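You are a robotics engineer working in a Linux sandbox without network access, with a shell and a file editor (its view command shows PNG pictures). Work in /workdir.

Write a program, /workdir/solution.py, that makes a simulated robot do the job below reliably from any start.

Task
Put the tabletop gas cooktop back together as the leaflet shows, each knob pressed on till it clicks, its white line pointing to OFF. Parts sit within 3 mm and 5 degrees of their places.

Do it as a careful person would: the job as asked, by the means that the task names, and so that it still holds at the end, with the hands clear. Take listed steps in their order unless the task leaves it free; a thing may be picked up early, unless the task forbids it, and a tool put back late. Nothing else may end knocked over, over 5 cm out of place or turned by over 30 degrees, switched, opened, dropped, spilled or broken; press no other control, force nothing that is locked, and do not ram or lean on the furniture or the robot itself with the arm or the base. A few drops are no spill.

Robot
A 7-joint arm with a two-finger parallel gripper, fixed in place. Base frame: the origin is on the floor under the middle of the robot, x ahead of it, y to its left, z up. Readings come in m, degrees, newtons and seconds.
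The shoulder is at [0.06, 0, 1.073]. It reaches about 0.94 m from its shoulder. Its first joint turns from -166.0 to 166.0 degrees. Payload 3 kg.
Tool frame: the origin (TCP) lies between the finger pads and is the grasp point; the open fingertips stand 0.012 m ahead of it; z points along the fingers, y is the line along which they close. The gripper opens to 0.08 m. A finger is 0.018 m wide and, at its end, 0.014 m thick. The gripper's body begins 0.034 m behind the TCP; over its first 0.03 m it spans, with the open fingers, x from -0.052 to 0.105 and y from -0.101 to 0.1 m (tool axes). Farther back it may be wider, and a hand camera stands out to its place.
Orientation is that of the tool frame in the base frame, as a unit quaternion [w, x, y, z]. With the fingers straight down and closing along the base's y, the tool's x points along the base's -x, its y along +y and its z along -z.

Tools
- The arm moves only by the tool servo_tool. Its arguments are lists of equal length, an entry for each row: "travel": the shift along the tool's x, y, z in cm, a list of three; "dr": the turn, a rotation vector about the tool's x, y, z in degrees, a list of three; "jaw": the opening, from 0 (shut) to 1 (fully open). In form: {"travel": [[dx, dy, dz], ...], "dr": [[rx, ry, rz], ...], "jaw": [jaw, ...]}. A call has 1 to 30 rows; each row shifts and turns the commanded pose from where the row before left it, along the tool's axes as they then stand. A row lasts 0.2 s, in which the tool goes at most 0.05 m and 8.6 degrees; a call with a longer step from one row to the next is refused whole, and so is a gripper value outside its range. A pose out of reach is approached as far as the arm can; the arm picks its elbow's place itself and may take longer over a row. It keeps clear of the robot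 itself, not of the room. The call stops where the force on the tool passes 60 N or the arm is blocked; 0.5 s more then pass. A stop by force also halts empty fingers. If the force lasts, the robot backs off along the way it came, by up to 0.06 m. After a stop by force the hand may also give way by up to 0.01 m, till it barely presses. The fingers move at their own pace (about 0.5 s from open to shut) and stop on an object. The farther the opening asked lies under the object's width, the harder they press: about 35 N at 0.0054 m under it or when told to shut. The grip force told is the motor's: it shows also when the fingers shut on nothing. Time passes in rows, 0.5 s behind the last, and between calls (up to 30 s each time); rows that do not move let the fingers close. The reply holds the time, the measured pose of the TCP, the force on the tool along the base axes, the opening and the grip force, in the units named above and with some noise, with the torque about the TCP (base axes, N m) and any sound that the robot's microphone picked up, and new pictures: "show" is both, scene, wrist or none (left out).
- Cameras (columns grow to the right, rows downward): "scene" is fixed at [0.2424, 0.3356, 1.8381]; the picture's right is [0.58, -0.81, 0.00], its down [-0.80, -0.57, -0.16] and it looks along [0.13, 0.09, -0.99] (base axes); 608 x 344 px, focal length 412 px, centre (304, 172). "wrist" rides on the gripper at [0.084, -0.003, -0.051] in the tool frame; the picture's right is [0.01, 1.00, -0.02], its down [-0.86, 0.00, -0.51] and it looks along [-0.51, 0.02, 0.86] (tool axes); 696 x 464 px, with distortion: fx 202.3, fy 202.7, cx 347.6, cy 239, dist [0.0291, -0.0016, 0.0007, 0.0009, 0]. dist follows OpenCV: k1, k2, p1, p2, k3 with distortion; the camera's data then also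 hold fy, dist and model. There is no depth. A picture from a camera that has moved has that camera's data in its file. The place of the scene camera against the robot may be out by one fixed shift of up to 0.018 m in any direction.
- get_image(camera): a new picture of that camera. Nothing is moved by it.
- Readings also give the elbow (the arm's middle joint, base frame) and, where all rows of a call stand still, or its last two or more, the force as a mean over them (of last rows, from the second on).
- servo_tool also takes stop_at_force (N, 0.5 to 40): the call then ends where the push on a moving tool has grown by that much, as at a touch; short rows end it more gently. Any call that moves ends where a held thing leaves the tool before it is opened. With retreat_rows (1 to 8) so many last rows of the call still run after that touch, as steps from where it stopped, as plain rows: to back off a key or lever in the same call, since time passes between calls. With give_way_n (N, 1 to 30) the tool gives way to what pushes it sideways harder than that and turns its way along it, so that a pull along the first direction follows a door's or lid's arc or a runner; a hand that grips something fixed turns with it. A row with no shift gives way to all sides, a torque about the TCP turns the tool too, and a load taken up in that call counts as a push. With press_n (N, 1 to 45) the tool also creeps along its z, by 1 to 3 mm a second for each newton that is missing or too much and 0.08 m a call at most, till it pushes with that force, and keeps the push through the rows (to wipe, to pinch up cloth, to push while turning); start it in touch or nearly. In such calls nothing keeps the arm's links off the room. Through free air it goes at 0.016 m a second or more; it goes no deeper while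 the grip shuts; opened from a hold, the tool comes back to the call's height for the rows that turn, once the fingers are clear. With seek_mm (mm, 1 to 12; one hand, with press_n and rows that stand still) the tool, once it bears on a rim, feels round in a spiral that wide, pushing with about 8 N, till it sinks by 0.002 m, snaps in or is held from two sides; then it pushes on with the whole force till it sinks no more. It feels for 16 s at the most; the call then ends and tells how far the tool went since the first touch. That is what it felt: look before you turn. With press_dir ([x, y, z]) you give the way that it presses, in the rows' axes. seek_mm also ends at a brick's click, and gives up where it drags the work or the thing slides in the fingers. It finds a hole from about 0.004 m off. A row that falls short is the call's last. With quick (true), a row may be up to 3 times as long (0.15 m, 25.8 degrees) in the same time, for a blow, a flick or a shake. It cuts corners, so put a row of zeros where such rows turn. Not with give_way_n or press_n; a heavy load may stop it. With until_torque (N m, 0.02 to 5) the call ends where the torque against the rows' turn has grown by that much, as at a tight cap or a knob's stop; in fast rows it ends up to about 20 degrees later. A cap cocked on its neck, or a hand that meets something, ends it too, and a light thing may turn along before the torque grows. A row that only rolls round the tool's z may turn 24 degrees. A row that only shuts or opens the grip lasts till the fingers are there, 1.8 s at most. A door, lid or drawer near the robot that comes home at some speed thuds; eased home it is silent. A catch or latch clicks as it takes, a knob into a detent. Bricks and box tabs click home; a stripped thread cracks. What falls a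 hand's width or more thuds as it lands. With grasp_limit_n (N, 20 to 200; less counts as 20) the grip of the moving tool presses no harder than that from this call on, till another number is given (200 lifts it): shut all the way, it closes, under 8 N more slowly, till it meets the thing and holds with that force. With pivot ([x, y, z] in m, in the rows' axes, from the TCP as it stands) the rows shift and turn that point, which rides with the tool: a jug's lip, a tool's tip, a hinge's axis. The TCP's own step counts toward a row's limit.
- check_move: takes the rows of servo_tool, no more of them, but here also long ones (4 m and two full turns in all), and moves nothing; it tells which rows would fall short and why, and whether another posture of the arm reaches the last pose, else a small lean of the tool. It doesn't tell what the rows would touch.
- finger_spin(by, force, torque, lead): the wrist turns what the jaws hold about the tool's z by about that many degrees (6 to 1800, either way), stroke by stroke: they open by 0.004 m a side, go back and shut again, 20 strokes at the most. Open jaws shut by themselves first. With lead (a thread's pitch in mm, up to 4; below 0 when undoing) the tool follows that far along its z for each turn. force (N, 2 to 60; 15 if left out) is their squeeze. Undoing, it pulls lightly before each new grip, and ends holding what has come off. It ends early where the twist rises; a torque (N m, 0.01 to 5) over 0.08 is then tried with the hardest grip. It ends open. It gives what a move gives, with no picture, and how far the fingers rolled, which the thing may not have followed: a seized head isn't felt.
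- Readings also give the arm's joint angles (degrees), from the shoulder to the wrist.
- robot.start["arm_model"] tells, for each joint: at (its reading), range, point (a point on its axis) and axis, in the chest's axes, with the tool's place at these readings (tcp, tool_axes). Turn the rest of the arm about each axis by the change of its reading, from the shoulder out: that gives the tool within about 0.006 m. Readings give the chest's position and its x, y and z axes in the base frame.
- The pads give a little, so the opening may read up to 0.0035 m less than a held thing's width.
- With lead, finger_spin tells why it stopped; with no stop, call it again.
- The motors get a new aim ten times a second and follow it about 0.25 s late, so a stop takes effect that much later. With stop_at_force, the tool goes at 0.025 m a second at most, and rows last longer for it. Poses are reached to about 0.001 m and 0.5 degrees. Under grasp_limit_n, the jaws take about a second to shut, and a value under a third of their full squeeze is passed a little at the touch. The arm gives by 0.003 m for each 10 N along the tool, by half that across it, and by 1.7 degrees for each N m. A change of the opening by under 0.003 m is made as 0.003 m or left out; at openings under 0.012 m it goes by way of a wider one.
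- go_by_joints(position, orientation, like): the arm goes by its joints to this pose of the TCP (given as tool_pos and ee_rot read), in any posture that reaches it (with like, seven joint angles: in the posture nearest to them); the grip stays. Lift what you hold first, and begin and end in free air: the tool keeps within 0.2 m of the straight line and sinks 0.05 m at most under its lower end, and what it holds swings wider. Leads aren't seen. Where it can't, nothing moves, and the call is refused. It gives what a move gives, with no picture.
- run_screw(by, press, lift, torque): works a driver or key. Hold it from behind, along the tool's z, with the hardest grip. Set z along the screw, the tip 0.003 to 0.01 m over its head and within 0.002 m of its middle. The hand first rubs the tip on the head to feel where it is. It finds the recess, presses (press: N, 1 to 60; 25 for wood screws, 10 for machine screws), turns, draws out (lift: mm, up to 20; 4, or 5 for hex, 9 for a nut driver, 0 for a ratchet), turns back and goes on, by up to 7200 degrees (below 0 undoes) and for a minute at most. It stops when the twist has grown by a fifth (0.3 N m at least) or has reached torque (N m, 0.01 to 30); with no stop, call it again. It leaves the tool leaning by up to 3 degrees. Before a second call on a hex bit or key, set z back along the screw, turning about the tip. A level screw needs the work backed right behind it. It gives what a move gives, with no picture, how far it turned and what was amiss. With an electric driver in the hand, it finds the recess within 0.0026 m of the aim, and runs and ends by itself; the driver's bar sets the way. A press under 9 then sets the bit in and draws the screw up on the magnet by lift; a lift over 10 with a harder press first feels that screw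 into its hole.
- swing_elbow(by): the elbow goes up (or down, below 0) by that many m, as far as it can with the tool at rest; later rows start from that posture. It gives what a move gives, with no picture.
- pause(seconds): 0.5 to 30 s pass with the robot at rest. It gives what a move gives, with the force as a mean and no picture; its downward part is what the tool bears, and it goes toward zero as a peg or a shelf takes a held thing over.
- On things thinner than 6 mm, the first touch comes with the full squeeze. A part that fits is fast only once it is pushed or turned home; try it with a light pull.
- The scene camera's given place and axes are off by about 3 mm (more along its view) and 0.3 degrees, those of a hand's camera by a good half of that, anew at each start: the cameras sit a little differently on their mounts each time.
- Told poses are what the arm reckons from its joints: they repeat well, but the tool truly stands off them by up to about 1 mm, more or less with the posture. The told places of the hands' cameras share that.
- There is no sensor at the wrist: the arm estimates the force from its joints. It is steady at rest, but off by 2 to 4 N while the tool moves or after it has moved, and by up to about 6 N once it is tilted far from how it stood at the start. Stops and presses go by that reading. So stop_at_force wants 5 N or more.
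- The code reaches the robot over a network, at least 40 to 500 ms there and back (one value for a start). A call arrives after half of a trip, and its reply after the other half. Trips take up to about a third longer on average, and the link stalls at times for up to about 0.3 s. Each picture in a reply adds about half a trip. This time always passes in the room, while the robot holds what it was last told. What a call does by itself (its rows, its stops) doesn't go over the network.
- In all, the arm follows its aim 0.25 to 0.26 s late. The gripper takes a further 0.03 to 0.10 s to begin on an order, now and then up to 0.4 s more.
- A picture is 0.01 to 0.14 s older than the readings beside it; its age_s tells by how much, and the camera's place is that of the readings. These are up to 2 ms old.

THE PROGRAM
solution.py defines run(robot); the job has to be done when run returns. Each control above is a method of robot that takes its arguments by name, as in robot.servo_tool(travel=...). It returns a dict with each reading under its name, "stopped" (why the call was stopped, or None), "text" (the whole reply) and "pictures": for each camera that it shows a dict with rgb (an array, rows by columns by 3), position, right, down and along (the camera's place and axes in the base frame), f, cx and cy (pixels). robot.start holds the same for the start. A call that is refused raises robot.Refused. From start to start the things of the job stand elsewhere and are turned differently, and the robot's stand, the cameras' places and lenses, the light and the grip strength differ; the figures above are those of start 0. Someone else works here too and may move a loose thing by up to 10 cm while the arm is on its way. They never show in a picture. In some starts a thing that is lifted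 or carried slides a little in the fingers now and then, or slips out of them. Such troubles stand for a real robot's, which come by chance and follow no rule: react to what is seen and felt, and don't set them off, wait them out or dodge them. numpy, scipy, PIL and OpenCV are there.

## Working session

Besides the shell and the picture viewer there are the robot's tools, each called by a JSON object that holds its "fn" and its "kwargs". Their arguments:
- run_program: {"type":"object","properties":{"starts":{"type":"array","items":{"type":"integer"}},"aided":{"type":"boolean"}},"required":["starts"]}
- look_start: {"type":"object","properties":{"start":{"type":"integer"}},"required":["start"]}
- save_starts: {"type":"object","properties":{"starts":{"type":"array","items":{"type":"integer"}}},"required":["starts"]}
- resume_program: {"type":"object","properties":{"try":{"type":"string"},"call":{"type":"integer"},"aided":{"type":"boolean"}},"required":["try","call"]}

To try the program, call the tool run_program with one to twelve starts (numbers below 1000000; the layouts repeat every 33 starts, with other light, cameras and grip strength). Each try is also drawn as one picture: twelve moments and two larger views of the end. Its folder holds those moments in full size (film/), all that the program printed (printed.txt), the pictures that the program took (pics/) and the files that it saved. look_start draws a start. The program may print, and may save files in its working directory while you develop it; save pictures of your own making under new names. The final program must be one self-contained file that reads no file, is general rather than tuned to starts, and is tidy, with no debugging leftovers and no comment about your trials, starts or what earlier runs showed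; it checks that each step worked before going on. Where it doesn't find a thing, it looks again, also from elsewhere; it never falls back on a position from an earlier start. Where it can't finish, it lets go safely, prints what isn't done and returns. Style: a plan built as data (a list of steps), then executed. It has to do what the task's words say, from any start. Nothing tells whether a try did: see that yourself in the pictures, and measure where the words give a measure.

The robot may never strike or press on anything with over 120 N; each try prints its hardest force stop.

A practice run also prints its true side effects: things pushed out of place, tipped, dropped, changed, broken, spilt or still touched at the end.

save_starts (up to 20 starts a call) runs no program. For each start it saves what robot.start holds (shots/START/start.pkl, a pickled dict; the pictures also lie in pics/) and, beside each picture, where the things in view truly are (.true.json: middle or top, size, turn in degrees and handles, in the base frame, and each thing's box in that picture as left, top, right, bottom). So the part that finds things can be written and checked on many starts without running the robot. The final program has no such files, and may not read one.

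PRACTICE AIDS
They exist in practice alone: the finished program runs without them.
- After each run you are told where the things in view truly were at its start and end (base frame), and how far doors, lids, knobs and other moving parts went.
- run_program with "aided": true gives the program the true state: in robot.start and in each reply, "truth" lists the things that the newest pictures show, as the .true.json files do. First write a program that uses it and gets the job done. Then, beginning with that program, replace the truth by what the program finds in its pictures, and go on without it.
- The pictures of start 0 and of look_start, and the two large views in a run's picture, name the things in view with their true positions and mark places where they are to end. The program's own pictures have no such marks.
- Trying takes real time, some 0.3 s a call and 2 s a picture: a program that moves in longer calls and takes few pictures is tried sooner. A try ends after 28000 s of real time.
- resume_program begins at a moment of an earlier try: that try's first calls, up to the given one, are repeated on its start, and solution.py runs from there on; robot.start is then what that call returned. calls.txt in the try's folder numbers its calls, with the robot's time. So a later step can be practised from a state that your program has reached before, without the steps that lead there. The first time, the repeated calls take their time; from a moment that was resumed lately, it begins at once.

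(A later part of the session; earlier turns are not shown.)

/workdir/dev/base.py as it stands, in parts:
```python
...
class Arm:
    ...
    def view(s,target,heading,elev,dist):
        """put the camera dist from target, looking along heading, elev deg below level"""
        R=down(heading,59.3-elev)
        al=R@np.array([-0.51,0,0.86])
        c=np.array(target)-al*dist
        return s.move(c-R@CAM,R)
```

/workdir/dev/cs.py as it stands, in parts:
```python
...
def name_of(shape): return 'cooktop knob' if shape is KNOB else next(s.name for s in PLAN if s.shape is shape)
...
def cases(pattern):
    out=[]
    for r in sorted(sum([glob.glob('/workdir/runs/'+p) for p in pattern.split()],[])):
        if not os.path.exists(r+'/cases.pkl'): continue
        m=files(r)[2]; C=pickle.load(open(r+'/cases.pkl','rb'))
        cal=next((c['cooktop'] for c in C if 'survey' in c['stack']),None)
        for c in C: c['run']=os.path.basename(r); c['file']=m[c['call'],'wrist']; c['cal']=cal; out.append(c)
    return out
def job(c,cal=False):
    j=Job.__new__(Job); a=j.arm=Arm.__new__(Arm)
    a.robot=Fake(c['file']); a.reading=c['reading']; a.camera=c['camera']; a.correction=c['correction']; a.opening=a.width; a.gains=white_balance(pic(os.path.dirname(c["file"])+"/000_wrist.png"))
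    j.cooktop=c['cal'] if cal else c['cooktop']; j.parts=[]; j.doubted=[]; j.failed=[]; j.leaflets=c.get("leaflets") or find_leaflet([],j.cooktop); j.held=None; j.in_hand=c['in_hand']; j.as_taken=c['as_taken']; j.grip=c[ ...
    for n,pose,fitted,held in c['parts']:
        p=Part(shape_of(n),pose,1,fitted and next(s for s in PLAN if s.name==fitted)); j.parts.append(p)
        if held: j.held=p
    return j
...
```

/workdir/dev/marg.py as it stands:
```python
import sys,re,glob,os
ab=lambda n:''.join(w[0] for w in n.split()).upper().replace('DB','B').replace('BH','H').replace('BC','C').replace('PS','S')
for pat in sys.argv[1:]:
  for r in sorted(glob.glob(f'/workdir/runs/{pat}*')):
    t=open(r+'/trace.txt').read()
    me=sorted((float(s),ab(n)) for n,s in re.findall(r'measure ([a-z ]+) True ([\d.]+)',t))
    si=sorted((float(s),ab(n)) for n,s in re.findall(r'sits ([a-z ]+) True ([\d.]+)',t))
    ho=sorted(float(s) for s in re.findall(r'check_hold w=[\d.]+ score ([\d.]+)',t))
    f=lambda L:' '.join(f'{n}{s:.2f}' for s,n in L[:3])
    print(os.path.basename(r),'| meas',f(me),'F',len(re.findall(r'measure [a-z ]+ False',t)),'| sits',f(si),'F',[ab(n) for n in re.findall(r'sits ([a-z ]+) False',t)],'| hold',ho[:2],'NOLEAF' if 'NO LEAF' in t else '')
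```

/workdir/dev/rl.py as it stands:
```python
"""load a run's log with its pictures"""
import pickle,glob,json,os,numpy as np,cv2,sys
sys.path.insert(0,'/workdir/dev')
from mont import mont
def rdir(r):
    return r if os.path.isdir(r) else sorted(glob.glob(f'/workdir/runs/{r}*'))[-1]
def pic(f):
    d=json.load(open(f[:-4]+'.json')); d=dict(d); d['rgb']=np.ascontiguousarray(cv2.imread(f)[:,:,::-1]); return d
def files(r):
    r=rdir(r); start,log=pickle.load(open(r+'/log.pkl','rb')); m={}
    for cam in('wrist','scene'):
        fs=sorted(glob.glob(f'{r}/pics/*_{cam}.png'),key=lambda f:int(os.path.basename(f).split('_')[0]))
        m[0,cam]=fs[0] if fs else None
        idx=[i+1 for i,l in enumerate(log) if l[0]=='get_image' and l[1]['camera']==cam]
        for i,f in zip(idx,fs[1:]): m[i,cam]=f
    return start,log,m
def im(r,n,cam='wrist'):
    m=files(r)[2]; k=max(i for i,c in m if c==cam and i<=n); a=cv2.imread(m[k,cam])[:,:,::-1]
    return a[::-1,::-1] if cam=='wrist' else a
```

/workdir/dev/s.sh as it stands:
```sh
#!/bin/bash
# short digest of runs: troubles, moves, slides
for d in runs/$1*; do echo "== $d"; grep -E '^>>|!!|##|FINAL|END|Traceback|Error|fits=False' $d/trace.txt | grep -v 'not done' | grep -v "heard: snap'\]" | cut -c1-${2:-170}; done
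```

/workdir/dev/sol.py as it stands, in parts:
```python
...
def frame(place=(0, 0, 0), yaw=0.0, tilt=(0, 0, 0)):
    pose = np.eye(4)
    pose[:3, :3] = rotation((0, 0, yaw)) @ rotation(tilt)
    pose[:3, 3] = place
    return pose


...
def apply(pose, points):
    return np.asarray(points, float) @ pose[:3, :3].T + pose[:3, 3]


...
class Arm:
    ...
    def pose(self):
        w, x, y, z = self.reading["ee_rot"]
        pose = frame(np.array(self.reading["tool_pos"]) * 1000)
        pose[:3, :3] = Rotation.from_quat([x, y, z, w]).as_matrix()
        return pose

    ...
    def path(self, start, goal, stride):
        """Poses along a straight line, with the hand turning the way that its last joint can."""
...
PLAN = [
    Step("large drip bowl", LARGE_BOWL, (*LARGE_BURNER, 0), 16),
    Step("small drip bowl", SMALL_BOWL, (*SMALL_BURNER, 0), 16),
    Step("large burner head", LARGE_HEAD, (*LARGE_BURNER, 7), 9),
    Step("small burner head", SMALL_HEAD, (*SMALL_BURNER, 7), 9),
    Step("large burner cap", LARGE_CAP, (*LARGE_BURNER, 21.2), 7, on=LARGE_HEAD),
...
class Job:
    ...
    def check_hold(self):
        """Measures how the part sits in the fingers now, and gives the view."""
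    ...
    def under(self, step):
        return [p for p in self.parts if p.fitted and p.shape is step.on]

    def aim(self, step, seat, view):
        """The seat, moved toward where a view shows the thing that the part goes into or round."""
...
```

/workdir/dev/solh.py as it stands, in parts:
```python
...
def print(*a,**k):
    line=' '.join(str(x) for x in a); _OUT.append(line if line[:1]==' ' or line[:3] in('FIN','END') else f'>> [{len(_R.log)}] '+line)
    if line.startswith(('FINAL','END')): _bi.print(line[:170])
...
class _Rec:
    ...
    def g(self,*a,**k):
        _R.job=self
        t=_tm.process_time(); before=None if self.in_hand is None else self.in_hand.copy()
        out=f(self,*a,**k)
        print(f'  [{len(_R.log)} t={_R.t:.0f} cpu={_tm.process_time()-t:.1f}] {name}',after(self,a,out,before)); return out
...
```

{"fn": "run_program", "kwargs": {"starts": [396,398,399,401,403,404,406,408,410,411,413,415], "aided": true}}

```text
start 396: the program ran to its end; ended at 434 s after 289 calls; force stops 0; side effects: none; picture: runs/048_start396/film.png
truly, at the start (base frame, m): large drip bowl middle [0.166, 0.649, 0.757], turned -48.0 degrees; large burner head middle [0.224, 0.5, 0.758], turned 140.0 degrees; large burner cap middle [0.391, 0.346, 0.755], turned -57.0 degrees; large pan support middle [0.29, 0.776, 0.774], turned -48.0 degrees; small drip bowl middle [0.576, 0.209, 0.757], turned 142.0 degrees; small burner head middle [0.466, 0.272, 0.758], turned -95.0 degrees; small burner cap middle [0.295, 0.436, 0.755], turned -74.0 degrees; small pan support middle [0.736, 0.323, 0.774], turned 61.0 degrees; cooktop knob middle [0.08, 0.716, 0.761], turned -54.0 degrees; cooktop knob middle [0.69, 0.147, 0.761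], turned -48.0 degrees; tabletop gas cooktop middle [0.479, 0.509, 0.781], turned -48.0 degrees; cooktop board middle [0.445, 0.478, 0.744], turned -48.0 degrees
truly, at the end (base frame, m): large drip bowl middle [0.428, 0.604, 0.807], turned -80.0 degrees; large burner head middle [0.429, 0.605, 0.815], turned -145.0 degrees; large burner cap middle [0.429, 0.605, 0.826], turned -32.0 degrees; large pan support middle [0.429, 0.604, 0.824], turned -48.0 degrees; small drip bowl middle [0.576, 0.442, 0.807], turned 169.0 degrees; small burner head middle [0.575, 0.442, 0.815], turned -96.0 degrees; small burner cap middle [0.576, 0.442, 0.826], turned -78.0 degrees; small pan support middle [0.576, 0.442, 0.824], turned 42.0 degrees; cooktop knob middle [0.381, 0.481, 0.813], turned -48.0 degrees; cooktop knob middle [0.441, 0.415, 0.813], turned -48.0 degrees; tabletop gas cooktop middle [0.479, 0.51, 0.781], turned -48.0 degrees; cooktop board middle [0.445, 0.478, 0.744], turned -48.0 degrees; cooktop leaflet middle [0.646, 0.725, 0.872], turned -52.0 degrees
FINAL OK 0.7/-0 0.3/-0 1.0/-0 1.3/-0 1.0/-1 0.3/-1 1.2/-0/y-0 0.3/-0/y-0 0.3/-1/y-0 1.1/-1/y-0 clicks 2
END cpu 47 calls 289 t 433 fmax 19

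start 398: the program ran to its end; ended at 482 s after 275 calls; force stops 0; side effects: none; picture: runs/048_start398/film.png
truly, at the start (base frame, m): large drip bowl middle [0.104, 0.612, 0.755], turned -31.0 degrees; large burner head middle [0.431, 0.384, 0.756], turned 22.0 degrees; large burner cap middle [0.165, 0.488, 0.753], turned -133.0 degrees; large pan support middle [0.185, 0.769, 0.772], turned -31.0 degrees; small drip bowl middle [0.634, 0.272, 0.755], turned 128.0 degrees; small burner head middle [0.35, 0.421, 0.756], turned 54.0 degrees; small burner cap middle [0.519, 0.337, 0.753], turned -89.0 degrees; small pan support middle [0.774, 0.449, 0.772], turned -7.0 degrees; cooktop knob middle [0.004, 0.693, 0.759], turned 174.0 degrees; cooktop knob middle [0.768, 0.278, 0.759], turned -73.0 degrees; cooktop board middle [0.422, 0.53, 0.742], turned -31.0 degrees; tabletop gas cooktop middle [0.445, 0.57, 0.779], turned -31.0 degrees
truly, at the end (base frame, m): large drip bowl middle [0.368, 0.646, 0.805], turned -45.0 degrees; large burner head middle [0.369, 0.646, 0.813], turned 115.0 degrees; large burner cap middle [0.369, 0.646, 0.824], turned -163.0 degrees; large pan support middle [0.369, 0.646, 0.822], turned -31.0 degrees; small drip bowl middle [0.558, 0.534, 0.805], turned 157.0 degrees; small burner head middle [0.558, 0.533, 0.813], turned 53.0 degrees; small burner cap middle [0.558, 0.533, 0.824], turned -96.0 degrees; small pan support middle [0.558, 0.534, 0.822], turned -30.0 degrees; cooktop knob middle [0.36, 0.514, 0.811], turned -30.0 degrees; cooktop knob middle [0.437, 0.468, 0.811], turned -31.0 degrees; tabletop gas cooktop middle [0.445, 0.57, 0.779], turned -31.0 degrees; cooktop board middle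 [0.422, 0.53, 0.742], turned -31.0 degrees
FINAL OK 0.3/1 1.1/1 0.9/1 0.8/1 0.9/-0 0.8/-0 0.9/1/y-0 1.1/1/y1 0.7/0/y1 0.4/0/y-0 clicks 2
END cpu 45 calls 275 t 482 fmax 29

start 399: the program ran to its end; ended at 480 s after 272 calls; force stops 0; side effects: none; picture: runs/048_start399/film.png
truly, at the start (base frame, m): large drip bowl middle [0.089, 0.601, 0.751], turned -40.0 degrees; large burner head middle [0.348, 0.341, 0.752], turned -52.0 degrees; large burner cap middle [0.168, 0.465, 0.75], turned -36.0 degrees; large pan support middle [0.195, 0.743, 0.768], turned -40.0 degrees; small drip bowl middle [0.616, 0.217, 0.751], turned -142.0 degrees; small burner head middle [0.264, 0.403, 0.752], turned 36.0 degrees; small burner cap middle [0.406, 0.267, 0.75], turned 58.0 degrees; small pan support middle [0.71, 0.311, 0.768], turned 166.0 degrees; cooktop knob middle [-0.014, 0.698, 0.754], turned -129.0 degrees; cooktop knob middle [0.705, 0.157, 0.755], turned -132.0 degrees; tabletop gas cooktop middle [0.42, 0.505, 0.775], turned -40.0 degrees; cooktop board middle [0.39, 0.47, 0.738], turned -40.0 degrees
truly, at the end (base frame, m): large drip bowl middle [0.354, 0.592, 0.801], turned -65.0 degrees; large burner head middle [0.355, 0.593, 0.809], turned 35.0 degrees; large burner cap middle [0.355, 0.592, 0.821], turned -29.0 degrees; large pan support middle [0.355, 0.593, 0.818], turned -40.0 degrees; small drip bowl middle [0.525, 0.452, 0.801], turned -120.0 degrees; small burner head middle [0.525, 0.452, 0.809], turned 24.0 degrees; small burner cap middle [0.524, 0.452, 0.821], turned 41.0 degrees; small pan support middle [0.526, 0.453, 0.818], turned 140.0 degrees; cooktop knob middle [0.326, 0.463, 0.808],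 turned -38.0 degrees; cooktop knob middle [0.395, 0.405, 0.808], turned -39.0 degrees; tabletop gas cooktop middle [0.42, 0.505, 0.775], turned -40.0 degrees; cooktop board middle [0.39, 0.47, 0.738], turned -40.0 degrees; cooktop leaflet middle [0.521, 0.774, 0.867], turned -32.0 degrees
FINAL OK 0.9/-1 0.5/-1 0.8/-0 0.5/-0 0.3/-0 0.7/-0 0.8/-0/y-1 1.5/-0/y-1 0.1/0/y1 1.0/0/y0 clicks 2
END cpu 41 calls 272 t 479 fmax 15

start 401: the program ran to its end; ended at 368 s after 280 calls; force stops 0; side effects: none; picture: runs/048_start401/film.png
truly, at the start (base frame, m): large drip bowl middle [0.329, 0.585, 0.754], turned -59.0 degrees; large burner head middle [0.506, 0.227, 0.755], turned -58.0 degrees; large burner cap middle [0.361, 0.427, 0.753], turned 162.0 degrees; large pan support middle [0.475, 0.685, 0.771], turned -59.0 degrees; small drip bowl middle [0.667, 0.018, 0.754], turned 124.0 degrees; small burner head middle [0.431, 0.377, 0.755], turned -4.0 degrees; small burner cap middle [0.543, 0.157, 0.753], turned 99.0 degrees; small pan support middle [0.861, 0.121, 0.771], turned 38.0 degrees; cooktop knob middle [0.263, 0.689, 0.758], turned -99.0 degrees; cooktop knob middle [0.791, 0.024, 0.758], turned -1.0 degrees
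truly, at the end (base frame, m): large drip bowl middle [0.579, 0.49, 0.804], turned -88.0 degrees; large burner head middle [0.578, 0.489, 0.812], turned 38.0 degrees; large burner cap middle [0.578, 0.489, 0.824], turned 177.0 degrees; large pan support middle [0.579, 0.491, 0.821], turned -59.0 degrees; small drip bowl middle [0.692, 0.301, 0.804], turned 141.0 degrees; small burner head middle [0.691, 0.302, 0.812], turned -8.0 degrees; small burner cap middle [0.692, 0.302, 0.824], turned 176.0 degrees; small pan support middle [0.693, 0.301, 0.821], turned 31.0 degrees; cooktop knob middle [0.508, 0.377, 0.81], turned -58.0 degrees; cooktop knob middle [0.554, 0.3, 0.81], turned -59.0 degrees; tabletop gas cooktop middle [0.61, 0.386, 0.778], turned -59.0 degrees; cooktop board middle [0.571, 0.363, 0.741], turned -59.0 degrees; cooktop leaflet middle [0.885, 0.491, 0.87], turned -50.0 degrees
FINAL OK 1.1/-1 0.8/-1 0.7/-1 0.9/-1 0.7/-1 1.2/-1 1.7/-1/y0 1.8/-1/y0 0.6/-2/y1 0.3/-2/y0 clicks 2
END cpu 36 calls 280 t 368 fmax 51

start 403: the program ran to its end; ended at 398 s after 276 calls; force stops 0; side effects: none; picture: runs/048_start403/film.png
truly, at the start (base frame, m): large drip bowl middle [0.274, 0.483, 0.759], turned -53.0 degrees; large burner head middle [0.328, 0.332, 0.76], turned -21.0 degrees; large burner cap middle [0.477, 0.139, 0.758], turned 57.0 degrees; large pan support middle [0.459, 0.671, 0.776], turned -55.0 degrees; small drip bowl middle [0.629, -0.009, 0.759], turned 142.0 degrees; small burner head middle [0.417, 0.222, 0.76], turned 76.0 degrees; small burner cap middle [0.52, 0.072, 0.758], turned -80.0 degrees; small pan support middle [0.767, 0.06, 0.776], turned 158.0 degrees; cooktop knob middle [0.262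, 0.612, 0.763], turned 138.0 degrees; cooktop knob middle [0.818, -0.037, 0.763], turned -65.0 degrees
truly, at the end (base frame, m): large drip bowl middle [0.531, 0.414, 0.809], turned -77.0 degrees; large burner head middle [0.531, 0.413, 0.817], turned -45.0 degrees; large burner cap middle [0.531, 0.413, 0.829], turned 41.0 degrees; large pan support middle [0.531, 0.414, 0.826], turned -53.0 degrees; small drip bowl middle [0.662, 0.237, 0.809], turned 163.0 degrees; small burner head middle [0.662, 0.236, 0.817], turned 54.0 degrees; small burner cap middle [0.662, 0.236, 0.829], turned -85.0 degrees; small pan support middle [0.663, 0.236, 0.826], turned 127.0 degrees; cooktop knob middle [0.472, 0.294, 0.816], turned -53.0 degrees; cooktop knob middle [0.526, 0.222, 0.816], turned -55.0 degrees; tabletop gas cooktop middle [0.573, 0.313, 0.783], turned -53.0 degrees; cooktop board middle [0.536, 0.286, 0.746], turned -53.0 degrees
FINAL OK 1.7/-0 1.1/-0 0.8/-0 0.2/-0 0.7/0 0.2/0 1.7/-0/y0 0.8/-0/y0 0.3/0/y0 0.5/0/y-2 clicks 2
END cpu 49 calls 276 t 397 fmax 21

start 404: the program ran to its end; ended at 524 s after 323 calls; force stops 0; side effects: none; picture: runs/048_start404/film.png
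truly, at the start (base frame, m): large drip bowl middle [0.216, 0.706, 0.767], turned -43.0 degrees; large burner head middle [0.423, 0.426, 0.768], turned 29.0 degrees; large burner cap middle [0.283, 0.568, 0.765], turned -65.0 degrees; large pan support middle [0.331, 0.841, 0.784], turned -43.0 degrees; small drip bowl middle [0.706, 0.209, 0.767], turned 107.0 degrees; small burner head middle [0.51, 0.38, 0.768], turned 144.0 degrees; small burner cap middle [0.362, 0.525, 0.765], turned 55.0 degrees; small pan support middle [0.831, 0.41, 0.784], turned 58.0 degrees; cooktop knob middle [0.127, 0.754, 0.771], turned 44.0 degrees; cooktop knob middle [0.892, 0.317, 0.771], turned -179.0 degrees
truly, at the end (base frame, m): large drip bowl middle [0.481, 0.682, 0.817], turned -43.0 degrees; large burner head middle [0.482, 0.681, 0.825], turned 119.0 degrees; large burner cap middle [0.482, 0.681, 0.836], turned -77.0 degrees; large pan support middle [0.48, 0.682, 0.834], turned -43.0 degrees; small drip bowl middle [0.642, 0.53, 0.817], turned 127.0 degrees; small burner head middle [0.642, 0.53, 0.825], turned 145.0 degrees; small burner cap middle [0.641, 0.53, 0.836], turned 50.0 degrees; small pan support middle [0.642, 0.53, 0.834], turned 47.0 degrees; cooktop knob middle [0.445, 0.554, 0.823], turned -44.0 degrees; cooktop knob middle [0.51, 0.493, 0.823], turned -43.0 degrees; tabletop gas cooktop middle [0.54, 0.59, 0.791], turned -43.0 degrees; cooktop board middle [0.509, 0.557, 0.754], turned -43.0 degrees; cooktop leaflet middle [0.73, 0.797, 0.882], turned -35.0 degrees
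FINAL OK 1.4/-1 0.9/-1 0.7/-1 0.9/-1 0.7/-1 0.6/-1 1.9/-1/y0 0.9/-1/y0 1.1/-1/y-1 1.3/-1/y0 clicks 2
END cpu 84 calls 323 t 524 fmax 54

start 406: the program ran to its end; ended at 530 s after 306 calls; force stops 0; side effects: none; picture: runs/048_start406/film.png
truly, at the start (base frame, m): large drip bowl middle [0.371, 0.671, 0.763], turned -57.0 degrees; large burner head middle [0.527, 0.33, 0.764], turned -124.0 degrees; large burner cap middle [0.415, 0.516, 0.762], turned 3.0 degrees; large pan support middle [0.514, 0.776, 0.78], turned -57.0 degrees; small drip bowl middle [0.672, 0.158, 0.763], turned -55.0 degrees; small burner head middle [0.593, 0.28, 0.764], turned 4.0 degrees; small burner cap middle [0.466, 0.452, 0.762], turned -152.0 degrees; small pan support middle [0.911, 0.278, 0.78], turned -155.0 degrees; cooktop knob middle [0.285, 0.751, 0.767], turned 137.0 degrees; cooktop knob middle [0.755, 0.256, 0.767], turned 89.0 degrees
truly, at the end (base frame, m): large drip bowl middle [0.624, 0.585, 0.813], turned -56.0 degrees; large burner head middle [0.624, 0.585, 0.821], turned -121.0 degrees; large burner cap middle [0.625, 0.585, 0.833], turned -6.0 degrees; large pan support middle [0.624, 0.585, 0.83], turned -147.0 degrees; small drip bowl middle [0.743, 0.401, 0.813], turned -52.0 degrees; small burner head middle [0.743, 0.4, 0.821], turned 2.0 degrees; small burner cap middle [0.743, 0.399, 0.833], turned -160.0 degrees; small pan support middle [0.744, 0.4, 0.83], turned -147.0 degrees; cooktop knob middle [0.606, 0.395, 0.819], turned -57.0 degrees; cooktop knob middle [0.557, 0.47, 0.819], turned -57.0 degrees; tabletop gas cooktop middle [0.659, 0.483, 0.787], turned -57.0 degrees; cooktop board middle [0.62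, 0.458, 0.75], turned -57.0 degrees
FINAL OK 1.0/-1 2.0/-1 1.0/-1 1.1/-1 1.0/-1 0.4/-1 1.0/-1/y0 1.2/-1/y0 0.7/-2/y0 0.9/-2/y0 clicks 2
END cpu 49 calls 306 t 529 fmax 28

start 408: the program ran to its end; ended at 426 s after 297 calls; force stops 0; side effects: none; picture: runs/048_start408/film.png
truly, at the start (base frame, m): large drip bowl middle [0.105, 0.606, 0.754], turned -32.0 degrees; large burner head middle [0.377, 0.379, 0.755], turned -117.0 degrees; large burner cap middle [0.203, 0.477, 0.753], turned 131.0 degrees; large pan support middle [0.191, 0.761, 0.771], turned -32.0 degrees; small drip bowl middle [0.661, 0.286, 0.754], turned -92.0 degrees; small burner head middle [0.279, 0.47, 0.755], turned -82.0 degrees; small burner cap middle [0.452, 0.346, 0.753], turned 83.0 degrees; small pan support middle [0.742, 0.461, 0.771], turned -149.0 degrees; cooktop knob middle [0.124, 0.851, 0.758], turned -137.0 degrees; cooktop knob middle [0.738, 0.242, 0.758], turned 162.0 degrees
truly, at the end (base frame, m): large drip bowl middle [0.369, 0.633, 0.804], turned -48.0 degrees; large burner head middle [0.371, 0.632, 0.812], turned -15.0 degrees; large burner cap middle [0.371, 0.632, 0.824], turned 152.0 degrees; large pan support middle [0.37, 0.633, 0.821], turned -32.0 degrees; small drip bowl middle [0.556, 0.515, 0.804], turned -65.0 degrees; small burner head middle [0.555, 0.514, 0.812], turned -75.0 degrees; small burner cap middle [0.556, 0.514, 0.824], turned 62.0 degrees; small pan support middle [0.556, 0.515, 0.821], turned 148.0 degrees; cooktop knob middle [0.357, 0.501, 0.81], turned -32.0 degrees; cooktop knob middle [0.433, 0.452, 0.81], turned -32.0 degrees; tabletop gas cooktop middle [0.445, 0.554, 0.778],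 turned -32.0 degrees; cooktop board middle [0.42, 0.515, 0.741], turned -32.0 degrees; cooktop leaflet middle [0.56, 0.817, 0.87], turned -22.0 degrees
FINAL OK 1.3/-1 0.8/-1 0.9/-1 0.8/-1 0.9/-1 0.3/-1 0.6/-1/y1 0.8/-1/y1 0.5/-1/y1 0.4/-1/y1 clicks 2
END cpu 47 calls 297 t 425 fmax 28

start 410: the program ran to its end; ended at 394 s after 281 calls; force stops 0; side effects: none; picture: runs/048_start410/film.png
truly, at the start (base frame, m): large drip bowl middle [0.09, 0.61, 0.753], turned -31.0 degrees; large burner head middle [0.38, 0.382, 0.754], turned -64.0 degrees; large burner cap middle [0.197, 0.479, 0.752], turned 68.0 degrees; large pan support middle [0.173, 0.766, 0.77], turned -31.0 degrees; small drip bowl middle [0.638, 0.262, 0.753], turned 105.0 degrees; small burner head middle [0.273, 0.438, 0.754], turned 13.0 degrees; small burner cap middle [0.479, 0.315, 0.752], turned -48.0 degrees; small pan support middle [0.792, 0.375, 0.77], turned 24.0 degrees; cooktop knob middle [-0.006, 0.661, 0.757], turned -176.0 degrees; cooktop knob middle [0.707, 0.195, 0.757], turned -78.0 degrees; tabletop gas cooktop middle [0.431, 0.564, 0.777], turned -31.0 degrees; cooktop board middle [0.407, 0.525, 0.74], turned -31.0 degrees
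truly, at the end (base frame, m): large drip bowl middle [0.356, 0.641, 0.803], turned -46.0 degrees; large burner head middle [0.355, 0.642, 0.811], turned 20.0 degrees; large burner cap middle [0.355, 0.642, 0.823], turned 82.0 degrees; large pan support middle [0.354, 0.641, 0.82], turned -31.0 degrees; small drip bowl middle [0.543, 0.527, 0.803], turned 134.0 degrees; small burner head middle [0.543, 0.527, 0.811], turned 11.0 degrees; small burner cap middle [0.543, 0.526, 0.823], turned -29.0 degrees; small pan support middle [0.545, 0.527, 0.82], turned -31.0 degrees; cooktop knob middle [0.345, 0.509, 0.809], turned -31.0 degrees; cooktop knob middle [0.422, 0.462, 0.809], turned -31.0 degrees; tabletop gas cooktop middle [0.431, 0.564, 0.777], turned -31.0 degrees; cooktop board middle [0.407, 0.525, 0.74], turned -31.0 degrees
FINAL OK 1.1/-1 1.0/-1 1.1/-0 1.0/-0 1.1/-0 0.4/-0 0.9/-0/y0 2.6/-0/y0 0.5/-1/y0 0.7/-1/y0 clicks 2
END cpu 44 calls 281 t 394 fmax 21

start 411: the program ran to its end; ended at 455 s after 310 calls; force stops 0; side effects: none; picture: runs/048_start411/film.png
truly, at the start (base frame, m): large drip bowl middle [0.185, 0.609, 0.759], turned -46.0 degrees; large burner head middle [0.261, 0.475, 0.76], turned 99.0 degrees; large burner cap middle [0.417, 0.308, 0.758], turned -51.0 degrees; large pan support middle [0.306, 0.739, 0.776], turned -46.0 degrees; small drip bowl middle [0.736, 0.035, 0.756], turned -29.0 degrees; small burner head middle [0.496, 0.25, 0.76], turned 163.0 degrees; small burner cap middle [0.355, 0.359, 0.758], turned -90.0 degrees; small pan support middle [0.866, 0.275, 0.775], turned 113.0 degrees; cooktop knob middle [0.088, 0.677, 0.763], turned 17.0 degrees; cooktop knob middle [0.73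, 0.364, 0.763], turned -170.0 degrees; tabletop gas cooktop middle [0.502, 0.477, 0.783], turned -46.0 degrees; cooktop board middle [0.469, 0.445, 0.746], turned -46.0 degrees
truly, at the end (base frame, m): large drip bowl middle [0.448, 0.571, 0.809], turned -77.0 degrees; large burner head middle [0.447, 0.57, 0.817], turned 178.0 degrees; large burner cap middle [0.448, 0.57, 0.829], turned -34.0 degrees; large pan support middle [0.448, 0.571, 0.826], turned -46.0 degrees; small drip bowl middle [0.599, 0.412, 0.809], turned 1.0 degrees; small burner head middle [0.601, 0.412, 0.817], turned 164.0 degrees; small burner cap middle [0.601, 0.412, 0.829], turned -127.0 degrees; small pan support middle [0.6, 0.412, 0.826], turned 134.0 degrees; cooktop knob middle [0.467, 0.381, 0.815], turned -46.0 degrees; cooktop knob middle [0.405, 0.446, 0.815], turned -46.0 degrees; tabletop gas cooktop middle [0.502, 0.477, 0.783], turned -46.0 degrees; cooktop board middle [0.469, 0.445, 0.746], turned -46.0 degrees
FINAL OK 0.2/-0 1.0/-0 1.4/-0 1.0/-0 1.1/-0 1.0/-0 0.2/-0/y0 0.2/-0/y0 0.9/-1/y0 0.6/-1/y0 clicks 2
END cpu 43 calls 310 t 455 fmax 32

start 413: the program ran to its end; ended at 420 s after 280 calls; force stops 0; side effects: none; picture: runs/048_start413/film.png
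truly, at the start (base frame, m): large drip bowl middle [0.611, 0.246, 0.747], turned -101.0 degrees; large burner head middle [0.542, 0.1, 0.748], turned 143.0 degrees; large burner cap middle [0.49, -0.127, 0.746], turned 64.0 degrees; large pan support middle [0.786, 0.222, 0.764], turned -101.0 degrees; small drip bowl middle [0.446, -0.384, 0.747], turned -40.0 degrees; small burner head middle [0.541, 0.029, 0.748], turned 71.0 degrees; small burner cap middle [0.502, -0.192, 0.746], turned 115.0 degrees; small pan support middle [0.699, -0.47, 0.764], turned -11.0 degrees; cooktop knob middle [0.669, 0.362, 0.751], turned 14.0 degrees; cooktop knob middle [0.627, -0.337, 0.751], turned 151.0 degrees; tabletop gas cooktop middle [0.686, -0.089, 0.771], turned -101.0 degrees; cooktop board middle [0.641, -0.081, 0.734], turned -101.0 degrees
truly, at the end (base frame, m): large drip bowl middle [0.731, 0.009, 0.797], turned -127.0 degrees; large burner head middle [0.732, 0.01, 0.805], turned 101.0 degrees; large burner cap middle [0.732, 0.01, 0.817], turned 105.0 degrees; large pan support middle [0.731, 0.009, 0.814], turned -101.0 degrees; small drip bowl middle [0.69, -0.207, 0.797], turned -21.0 degrees; small burner head middle [0.69, -0.206, 0.805], turned 62.0 degrees; small burner cap middle [0.69, -0.207, 0.817], turned 124.0 degrees; small pan support middle [0.69, -0.208, 0.814], turned -11.0 degrees; cooktop knob middle [0.587, -0.116, 0.804], turned -101.0 degrees; cooktop knob middle [0.605, -0.028, 0.804], turned -101.0 degrees; tabletop gas cooktop middle [0.686, -0.089, 0.771], turned -101.0 degrees; cooktop board middle [0.641, -0.081, 0.734], turned -101.0 degrees; cooktop leaflet middle [0.953, -0.068, 0.863], turned -98.0 degrees
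FINAL OK 0.7/-1 0.5/-1 0.7/-1 0.5/-1 0.7/-1 0.5/-1 0.7/-1/y-0 1.5/-1/y-0 1.1/-1/y-0 0.5/-1/y-0 clicks 2
END cpu 48 calls 280 t 419 fmax 38

start 415: the program ran to its end; ended at 436 s after 298 calls; force stops 0; side effects: none; picture: runs/048_start415/film.png
truly, at the start (base frame, m): large drip bowl middle [0.389, 0.51, 0.755], turned -58.0 degrees; large burner head middle [0.395, 0.385, 0.756], turned -30.0 degrees; large burner cap middle [0.545, 0.192, 0.754], turned 100.0 degrees; large pan support middle [0.532, 0.614, 0.772], turned -58.0 degrees; small drip bowl middle [0.753, 0.027, 0.755], turned 164.0 degrees; small burner head middle [0.519, 0.261, 0.756], turned 95.0 degrees; small burner cap middle [0.588, 0.133, 0.754], turned -162.0 degrees; small pan support middle [0.924, 0.0, 0.772], turned 170.0 degrees; cooktop knob middle [0.423, 0.687, 0.759], turned -6.0 degrees; cooktop knob middle [0.893, 0.159, 0.759], turned -77.0 degrees; cooktop board middle [0.635, 0.294, 0.742], turned -58.0 degrees; tabletop gas cooktop middle [0.674, 0.319, 0.779], turned -58.0 degrees
truly, at the end (base frame, m): large drip bowl middle [0.641, 0.421, 0.805], turned -69.0 degrees; large burner head middle [0.64, 0.421, 0.813], turned -69.0 degrees; large burner cap middle [0.64, 0.421, 0.825], turned 151.0 degrees; large pan support middle [0.641, 0.421, 0.822], turned -58.0 degrees; small drip bowl middle [0.758, 0.236, 0.805], turned -178.0 degrees; small burner head middle [0.758, 0.235, 0.813], turned 81.0 degrees; small burner cap middle [0.757, 0.235, 0.825], turned -169.0 degrees; small pan support middle [0.758, 0.235, 0.822], turned 123.0 degrees; cooktop knob middle [0.621, 0.231, 0.811], turned -58.0 degrees; cooktop knob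 middle [0.572, 0.307, 0.811], turned -58.0 degrees; tabletop gas cooktop middle [0.674, 0.318, 0.779], turned -57.0 degrees; cooktop board middle [0.635, 0.294, 0.742], turned -58.0 degrees; cooktop leaflet middle [0.942, 0.425, 0.871], turned -62.0 degrees
FINAL OK 1.3/-1 1.0/-1 0.5/-1 0.2/-1 0.5/-0 0.8/-1 1.3/-1/y-0 0.2/-1/y1 0.5/-1/y-0 0.4/-1/y-0 clicks 2
END cpu 50 calls 298 t 435 fmax 14
```

```bash
cd /workdir && dev/s.sh 048 165; python dev/marg.py 048; grep -E 'small pan support|aim|release|lower' runs/048_start410/trace.txt | tail -14 | cut -c1-160
```

```text
== runs/048_start396
      [190] ## servo_tool {} ['stopped in row 3: the held thing left the tool; the commanded pose is now the measured one'] [0.2, -0.1, 0.2] 0.0
>> [190] small pan support: the arm was stopped: stopped in row 3: the held thing left the tool; the commanded pose is now the measured one
>> [220] left knob: it has been moved
  [236 t=363 cpu=0.1] check_hold w=11.8 score 1.00 d=[ 0.1 -0.   4.5] r=[ 0. -0.  0.] ERR [-0.3  1.1  0.6] tilt 0.4/1 dyaw 0.2 at [-44.8 -87.5  33. ] yaw -0 lean 0.4
FINAL OK 0.7/-0 0.3/-0 1.0/-0 1.3/-0 1.0/-1 0.3/-1 1.2/-0/y-0 0.3/-0/y-0 0.3/-1/y-0 1.1/-1/y-0 clicks 2
END cpu 47 calls 289 t 433 fmax 19
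== runs/048_start398
FINAL OK 0.3/1 1.1/1 0.9/1 0.8/1 0.9/-0 0.8/-0 0.9/1/y-0 1.1/1/y1 0.7/0/y1 0.4/0/y-0 clicks 2
END cpu 45 calls 275 t 482 fmax 29
== runs/048_start399
FINAL OK 0.9/-1 0.5/-1 0.8/-0 0.5/-0 0.3/-0 0.7/-0 0.8/-0/y-1 1.5/-0/y-1 0.1/0/y1 1.0/0/y0 clicks 2
END cpu 41 calls 272 t 479 fmax 15
== runs/048_start401
FINAL OK 1.1/-1 0.8/-1 0.7/-1 0.9/-1 0.7/-1 1.2/-1 1.7/-1/y0 1.8/-1/y0 0.6/-2/y1 0.3/-2/y0 clicks 2
END cpu 36 calls 280 t 368 fmax 51
== runs/048_start403
>> [207] left knob: it has been moved
FINAL OK 1.7/-0 1.1/-0 0.8/-0 0.2/-0 0.7/0 0.2/0 1.7/-0/y0 0.8/-0/y0 0.3/0/y0 0.5/0/y-2 clicks 2
END cpu 49 calls 276 t 397 fmax 21
== runs/048_start404
      [56] !!MOVED small drip bowl [0.706, 0.209, 0.767] 0 -> [0.707, 0.286, 0.767] 0
>> [57] small drip bowl: it has been moved
  [233 t=395 cpu=0.1] check_hold w=11.8 score 0.99 d=[ 0.6 -0.1  3. ] r=[ 0.   0.2 -0.1] ERR [-0.1  0.6  1.2] tilt 0.5/0 dyaw -0.1 at [-44.9 -88.2  34.4] yaw 0 lean 
  [259 t=430 cpu=0.2] choose_grasp w=32 cost 7.0 fits=False at [ 1.9  0.  28. ] twist 161 tilt 40 slack 4
  [268 t=446 cpu=0.1] check_hold w=31.0 score 0.81 d=[-2.6  0.1  1.5] r=[ 0.3 -0.6  0. ] ERR [-2.4 -0.6 -1.6] tilt 0.7/0 dyaw 0.7 at [441.7  45.7 -28.4] yaw -135 lea
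  [273 t=458 cpu=0.1] check_hold w=31.0 score 0.84 d=[ 2.4 -0.3 -1.2] r=[-0.1  0.5  0.1] ERR [0.8 0.2 0.6] tilt 0.4/1 dyaw 0.4 at [ 198.8 -180.2  -23.3] yaw -0 lean 
FINAL OK 1.4/-1 0.9/-1 0.7/-1 0.9/-1 0.7/-1 0.6/-1 1.9/-1/y0 0.9/-1/y0 1.1/-1/y-1 1.3/-1/y0 clicks 2
END cpu 84 calls 323 t 524 fmax 54
== runs/048_start406
  [31 t=83 cpu=0.1] check_hold w=2.8 score 0.77 d=[ 2.1  0.3 -0.6] r=[-0.1 -0.   0. ] ERR [ 0.5 -0.1  1.3] tilt 0.2/0 at [-313.5 -138.   -25.1] yaw 57 lean 0.2 !!SLI
  [216 t=382 cpu=0.7] choose_grasp w=33 cost 2.5 fits=False at [ 0.  0. 25.] twist 83 tilt 0 slack 61
FINAL OK 1.0/-1 2.0/-1 1.0/-1 1.1/-1 1.0/-1 0.4/-1 1.0/-1/y0 1.2/-1/y0 0.7/-2/y0 0.9/-2/y0 clicks 2
END cpu 49 calls 306 t 529 fmax 28
== runs/048_start408
  [207 t=298 cpu=0.4] choose_grasp w=33 cost 6.2 fits=False at [ 1.4  0.4 27.9] twist -28 tilt 30 slack 21
      [244] ## servo_tool {'press_n': 10, 'seek_mm': 3} ['the tool went since the first touch: [-0.0007, -0.0015, -0.0108]', 'stopped in row 3: it sank and bears aga
FINAL OK 1.3/-1 0.8/-1 0.9/-1 0.8/-1 0.9/-1 0.3/-1 0.6/-1/y1 0.8/-1/y1 0.5/-1/y1 0.4/-1/y1 clicks 2
END cpu 47 calls 297 t 425 fmax 28
== runs/048_start410
      [70] !!MOVED large burner head [0.38, 0.382, 0.754] 0 -> [0.41, 0.376, 0.754] 0
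>> [71] large burner head: it has been moved
FINAL OK 1.1/-1 1.0/-1 1.1/-0 1.0/-0 1.1/-0 0.4/-0 0.9/-0/y0 2.6/-0/y0 0.5/-1/y0 0.7/-1/y0 clicks 2
END cpu 44 calls 281 t 394 fmax 21
== runs/048_start411
  [60 t=116 cpu=0.2] check_hold w=2.4 score 0.78 d=[-0.2 -0.4  7. ] r=[ 0.9 -0.6 -0. ] ERR [-1.   0.7  0.4] tilt 1.4/1 at [115.5  29.8  30.1] yaw 75 lean 1.4 !!SLIDE
  [201 t=301 cpu=0.1] check_hold w=6.8 score 0.96 d=[4.4 0.1 0.8] r=[-0.1  4.1  0.2] ERR [-1.2  0.3 -0.7] tilt 4.2/4 dyaw -0.2 at [112.8  26.5  37.1] yaw 90 lean 4.2
  [207 t=309 cpu=0.1] check_hold w=6.8 score 0.95 d=[3.7 0.  0. ] r=[-0.   3.7  0.1] ERR [-1.1  0.1 -0.6] tilt 4.3/4 dyaw 0.1 at [112.8  27.9  20.2] yaw 90 lean 4.3 
  [219 t=325 cpu=0.7] choose_grasp w=21 cost 2.5 fits=False at [ 0.  0. 25.] twist 86 tilt 0 slack 39
  [227 t=337 cpu=0.1] check_hold w=12.4 score 0.87 d=[-2.1  0.1  1.3] r=[ 0.6 -0.1  0.4] ERR [-0.8  2.2 -1.8] tilt 0.5/1 dyaw 0.8 at [237.5  91.6 -27.4] yaw -110 lea
      [255] ## servo_tool {'press_n': 10, 'seek_mm': 3} ['the tool went since the first touch: [-0.0006, -0.0017, -0.0105]', 'stopped in row 3: it sank and bears aga
FINAL OK 0.2/-0 1.0/-0 1.4/-0 1.0/-0 1.1/-0 1.0/-0 0.2/-0/y0 0.2/-0/y0 0.9/-1/y0 0.6/-1/y0 clicks 2
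END cpu 43 calls 310 t 455 fmax 32
== runs/048_start413
FINAL OK 0.7/-1 0.5/-1 0.7/-1 0.5/-1 0.7/-1 0.5/-1 0.7/-1/y-0 1.5/-1/y-0 1.1/-1/y-0 0.5/-1/y-0 clicks 2
END cpu 48 calls 280 t 419 fmax 38
== runs/048_start415
      [24] !!MOVED large drip bowl [0.389, 0.51, 0.755] 0 -> [0.376, 0.56, 0.755] 0
>> [26] large drip bowl: it has been moved
  [215 t=310 cpu=0.4] choose_grasp w=27 cost 9.3 fits=False at [ 0.9 -1.7 29. ] twist 150 tilt 23 slack 19
FINAL OK 1.3/-1 1.0/-1 0.5/-1 0.2/-1 0.5/-0 0.8/-1 1.3/-1/y-0 0.2/-1/y1 0.5/-1/y-0 0.4/-1/y-0 clicks 2
END cpu 50 calls 298 t 435 fmax 14
048_start396 | meas LH0.79 LH0.83 SH0.85 F 2 | sits SH0.74 LH0.81 SC0.83 F [] | hold [0.71, 0.78] 
048_start398 | meas LH0.79 LB0.82 LH0.82 F 0 | sits LC0.79 LH0.82 SH0.83 F ['LC'] | hold [0.55, 0.81] 
048_start399 | meas LH0.77 LH0.79 SH0.79 F 0 | sits LH0.75 LC0.77 SH0.78 F [] | hold [0.68, 0.75] 
048_start401 | meas LH0.82 LH0.83 LB0.84 F 0 | sits LC0.78 SC0.80 LK0.83 F [] | hold [0.61, 0.76] 
048_start403 | meas LH0.76 SH0.76 LH0.78 F 2 | sits LC0.68 LH0.70 SH0.72 F [] | hold [0.77, 0.8] 
048_start404 | meas LH0.70 LH0.71 LB0.74 F 2 | sits LH0.70 SH0.75 SC0.80 F [] | hold [0.67, 0.68] 
048_start406 | meas SH0.73 LH0.75 LH0.75 F 0 | sits LB0.69 SH0.69 SC0.71 F [] | hold [0.69, 0.69] 
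048_start408 | meas LH0.78 SH0.79 LH0.80 F 0 | sits LC0.72 LH0.77 SC0.81 F [] | hold [0.54, 0.66] 
048_start410 | meas LS0.64 LH0.76 SH0.78 F 2 | sits LC0.80 SC0.85 LH0.86 F [] | hold [0.77, 0.81] 
048_start411 | meas SB0.69 SH0.74 LH0.77 F 0 | sits LC0.73 LK0.75 SC0.79 F [] | hold [0.75, 0.76] 
048_start413 | meas LH0.72 LH0.75 SC0.76 F 0 | sits LH0.75 LC0.76 SH0.80 F [] | hold [0.5, 0.7] 
048_start415 | meas SB0.73 LS0.75 LH0.79 F 1 | sits LC0.84 LH0.84 SC0.84 F [] | hold [0.73, 0.74] 
  [182 t=259 cpu=0.0] aim goal [0. 0.] off [-0.1 -0.5 22.8] twist 40 slack 129
  [184 t=264 cpu=0.0] lower True [-0.2  0.2  0.4]
  [184] release at [-105.4   30.     0.4] yaw 90 lean 0.1 F [-0.5, -2.6, 0.2]
  [192 t=274 cpu=0.1] measure small pan support True 0.96 at [406.4  31.2 -49.4] yaw 55 lean 0.1 ERR [-0.2  0.1  1.1] tilt 0.1/0 dyaw -0.2
  [195 t=277 cpu=0.2] measure small pan support True 0.97 at [406.5  31.1 -49.7] yaw 55 lean 0.1 ERR [-0.2 -0.   0.8] tilt 0.1/0 dyaw -0.1
  [206 t=290 cpu=0.0] aim goal [1.  1.7] off [-2.  -1.1 22.7] twist -35 slack 146
  [208 t=295 cpu=0.0] lower True [0.1 0.1 0.5]
  [208] release at [116.2  31.9   0.6] yaw -0 lean 0.2 F [-0.6, 0.0, -0.3]
  [213 t=300 cpu=0.1] sits small pan support True 0.92 off [1.3 1.8 0. ] ERR [-0.4 -0.   0.5] tilt 0.0/0 dyaw -0.7
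  [229 t=322 cpu=0.0] aim goal [ 0.9 -0.3] off [-0.2  1.1 17.2] twist 178 slack 221
  [238] release at [-44.8 -88.8   1.5] yaw -0 lean 0.2 F [-2.4, -1.9, 2.3]
  [260 t=367 cpu=0.0] aim goal [0.  0.3] off [ 0.7  0.4 18.3] twist 7 slack 220
  [268] release at [ 44.8 -86.8   2.5] yaw -0 lean 0.1 F [0.6, 2.8, 0.4]
  [278 t=390 cpu=0.0] sits small pan support True 0.92 off [1.3 2.  0. ] ERR [-0.3  0.1  0.5] tilt 0.0/0 dyaw -0.7
```

```bash
cd /workdir/dev && cat > t33.py <<'E'
from cs import *
from multiprocessing import Pool
def one(r):
    out=[]; C=cases(r)
    if not C or not C[-1]['truth']: return out
    T={t['name']:np.array(t['centre'])*1000 for c in C[-6:] for t in c['truth']}
    for step in PLAN[6:8]+PLAN[4:6]:
        cs=[c for c in C if c['stack'][:2]==['check_hold','place'] and any(h and n==step.name for n,_,_,h in c['parts'])]
        if len(cs)<2 or 'tabletop gas cooktop' not in T: continue
        c=cs[-1]; j=job(c); seat=j.cooktop@frame(step.seat); view=j.check_hold(); under=j.under(step)
        S.PLAY=0; g=j.aim(step,seat,view); R=j.cooktop[:2,:2]
        seen=(g-seat)[:2,3]@R; noted=(under[0].pose-seat)[:2,3]@R
        Tn={t['name']:np.array(t['centre'])*1000 for t in c['truth']}
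        if name_of(step.on) not in Tn: continue
        tr=lambda p:(p-T['tabletop gas cooktop'])[:2]@R+(0,3.4)-step.seat[:2]
        herr=(apply(view.tool@j.in_hand,step.shape.middle)-Tn[step.name])[:2]@R if step.name in Tn else np.zeros(2)*np.nan
        serr=(g[:3,3]-Tn[name_of(step.on)])[:2]@R; nerr=(under[0].pose[:3,3]-Tn[name_of(step.on)])[:2]@R; zerr=(seat[:3,3]-Tn[name_of(step.on)])[:2]@R
        out.append((r,step.name,seen,noted,tr(Tn[name_of(step.on)]),tr(T.get(step.name,np.zeros(3))),serr-herr,nerr-herr,zerr-herr))
    return out
R=[os.path.basename(p) for p in sorted(glob.glob('/workdir/runs/04[35678]*'))]
with Pool(2) as P: A=sum(P.map(one,R),[])
pickle.dump(A,open('/tmp/aim.pkl','wb'))
for name in dict.fromkeys(a[1] for a in A):
    M=np.array([a[2:] for a in A if a[1]==name and np.linalg.norm(a[5])<6]); print(name,len(M))
    for k,l in enumerate(('seen','noted','true under','true final','rel err seen','rel err noted','rel err seat')):
        print('  ',l.ljust(14),np.nanmean(M[:,k],0),np.nanstd(M[:,k],0),np.sort(np.nan_to_num(np.linalg.norm(M[:,k],axis=1)))[-4:])
E
python t33.py
```

```text
large pan support 37
   seen           [-0.11  0.67] [0.97 0.63] [2.19 2.34 2.71 2.88]
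   noted          [0.08 0.28] [0.6  0.52] [1.23 1.33 1.36 1.81]
   true under     [ 0.11 -0.68] [0.76 0.76] [2.12 2.13 2.17 2.74]
   true final     [-0.05 -0.09] [0.92 0.72] [1.86 1.96 1.99 2.06]
   rel err seen   [-0.2   0.57] [0.79 0.57] [2.   2.04 2.17 3.01]
   rel err noted  [-0.02  0.18] [0.63 0.57] [1.47 1.59 1.59 1.81]
   rel err seat   [-0.09 -0.1 ] [0.81 0.75] [1.83 1.9  1.93 1.99]
small pan support 36
   seen           [0.12 0.54] [0.84 0.89] [2.3  2.52 2.58 2.74]
   noted          [0.08 0.34] [0.6  0.72] [1.64 1.85 1.85 2.36]
   true under     [-0.06 -0.7 ] [0.68 0.69] [1.96 2.02 2.06 2.64]
   true final     [ 0.18 -0.18] [0.67 0.78] [1.71 1.74 1.9  2.04]
   rel err seen   [0.4  0.47] [0.73 0.61] [1.68 1.78 2.35 2.47]
   rel err noted  [0.37 0.27] [0.71 0.74] [1.93 2.22 2.38 2.38]
   rel err seat   [ 0.29 -0.07] [0.77 0.75] [1.6  1.62 2.23 2.25]
large burner cap 39
   seen           [-0.25  0.35] [0.49 0.59] [1.26 1.5  1.54 2.36]
   noted          [-0.14  0.31] [0.52 0.63] [1.56 1.62 1.77 2.02]
   true under     [-0.16 -0.7 ] [0.7  0.62] [1.86 1.86 2.02 2.29]
   true final     [-0.11 -0.56] [0.69 0.67] [1.62 2.07 2.12 2.29]
   rel err seen   [-0.04  0.16] [0.41 0.47] [1.   1.06 1.09 1.11]
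   rel err noted  [0.07 0.11] [0.41 0.52] [0.96 1.01 1.07 1.18]
   rel err seat   [ 0.21 -0.19] [0.66 0.72] [1.75 1.88 2.16 2.61]
small burner cap 39
   seen           [0.05 0.31] [0.57 0.55] [1.22 1.44 1.56 1.87]
   noted          [0.06 0.25] [0.49 0.61] [1.15 1.21 1.3  2.58]
   true under     [-0.07 -0.71] [0.6  0.55] [1.54 1.56 1.61 2.02]
   true final     [-0.06 -0.76] [0.65 0.52] [1.65 1.66 1.71 2.39]
   rel err seen   [0.1  0.03] [0.52 0.58] [1.23 1.31 1.4  2.09]
   rel err noted  [ 0.11 -0.02] [0.52 0.61] [1.29 1.36 1.44 1.82]
   rel err seat   [ 0.05 -0.28] [0.64 0.73] [1.57 1.62 2.02 2.06]
```

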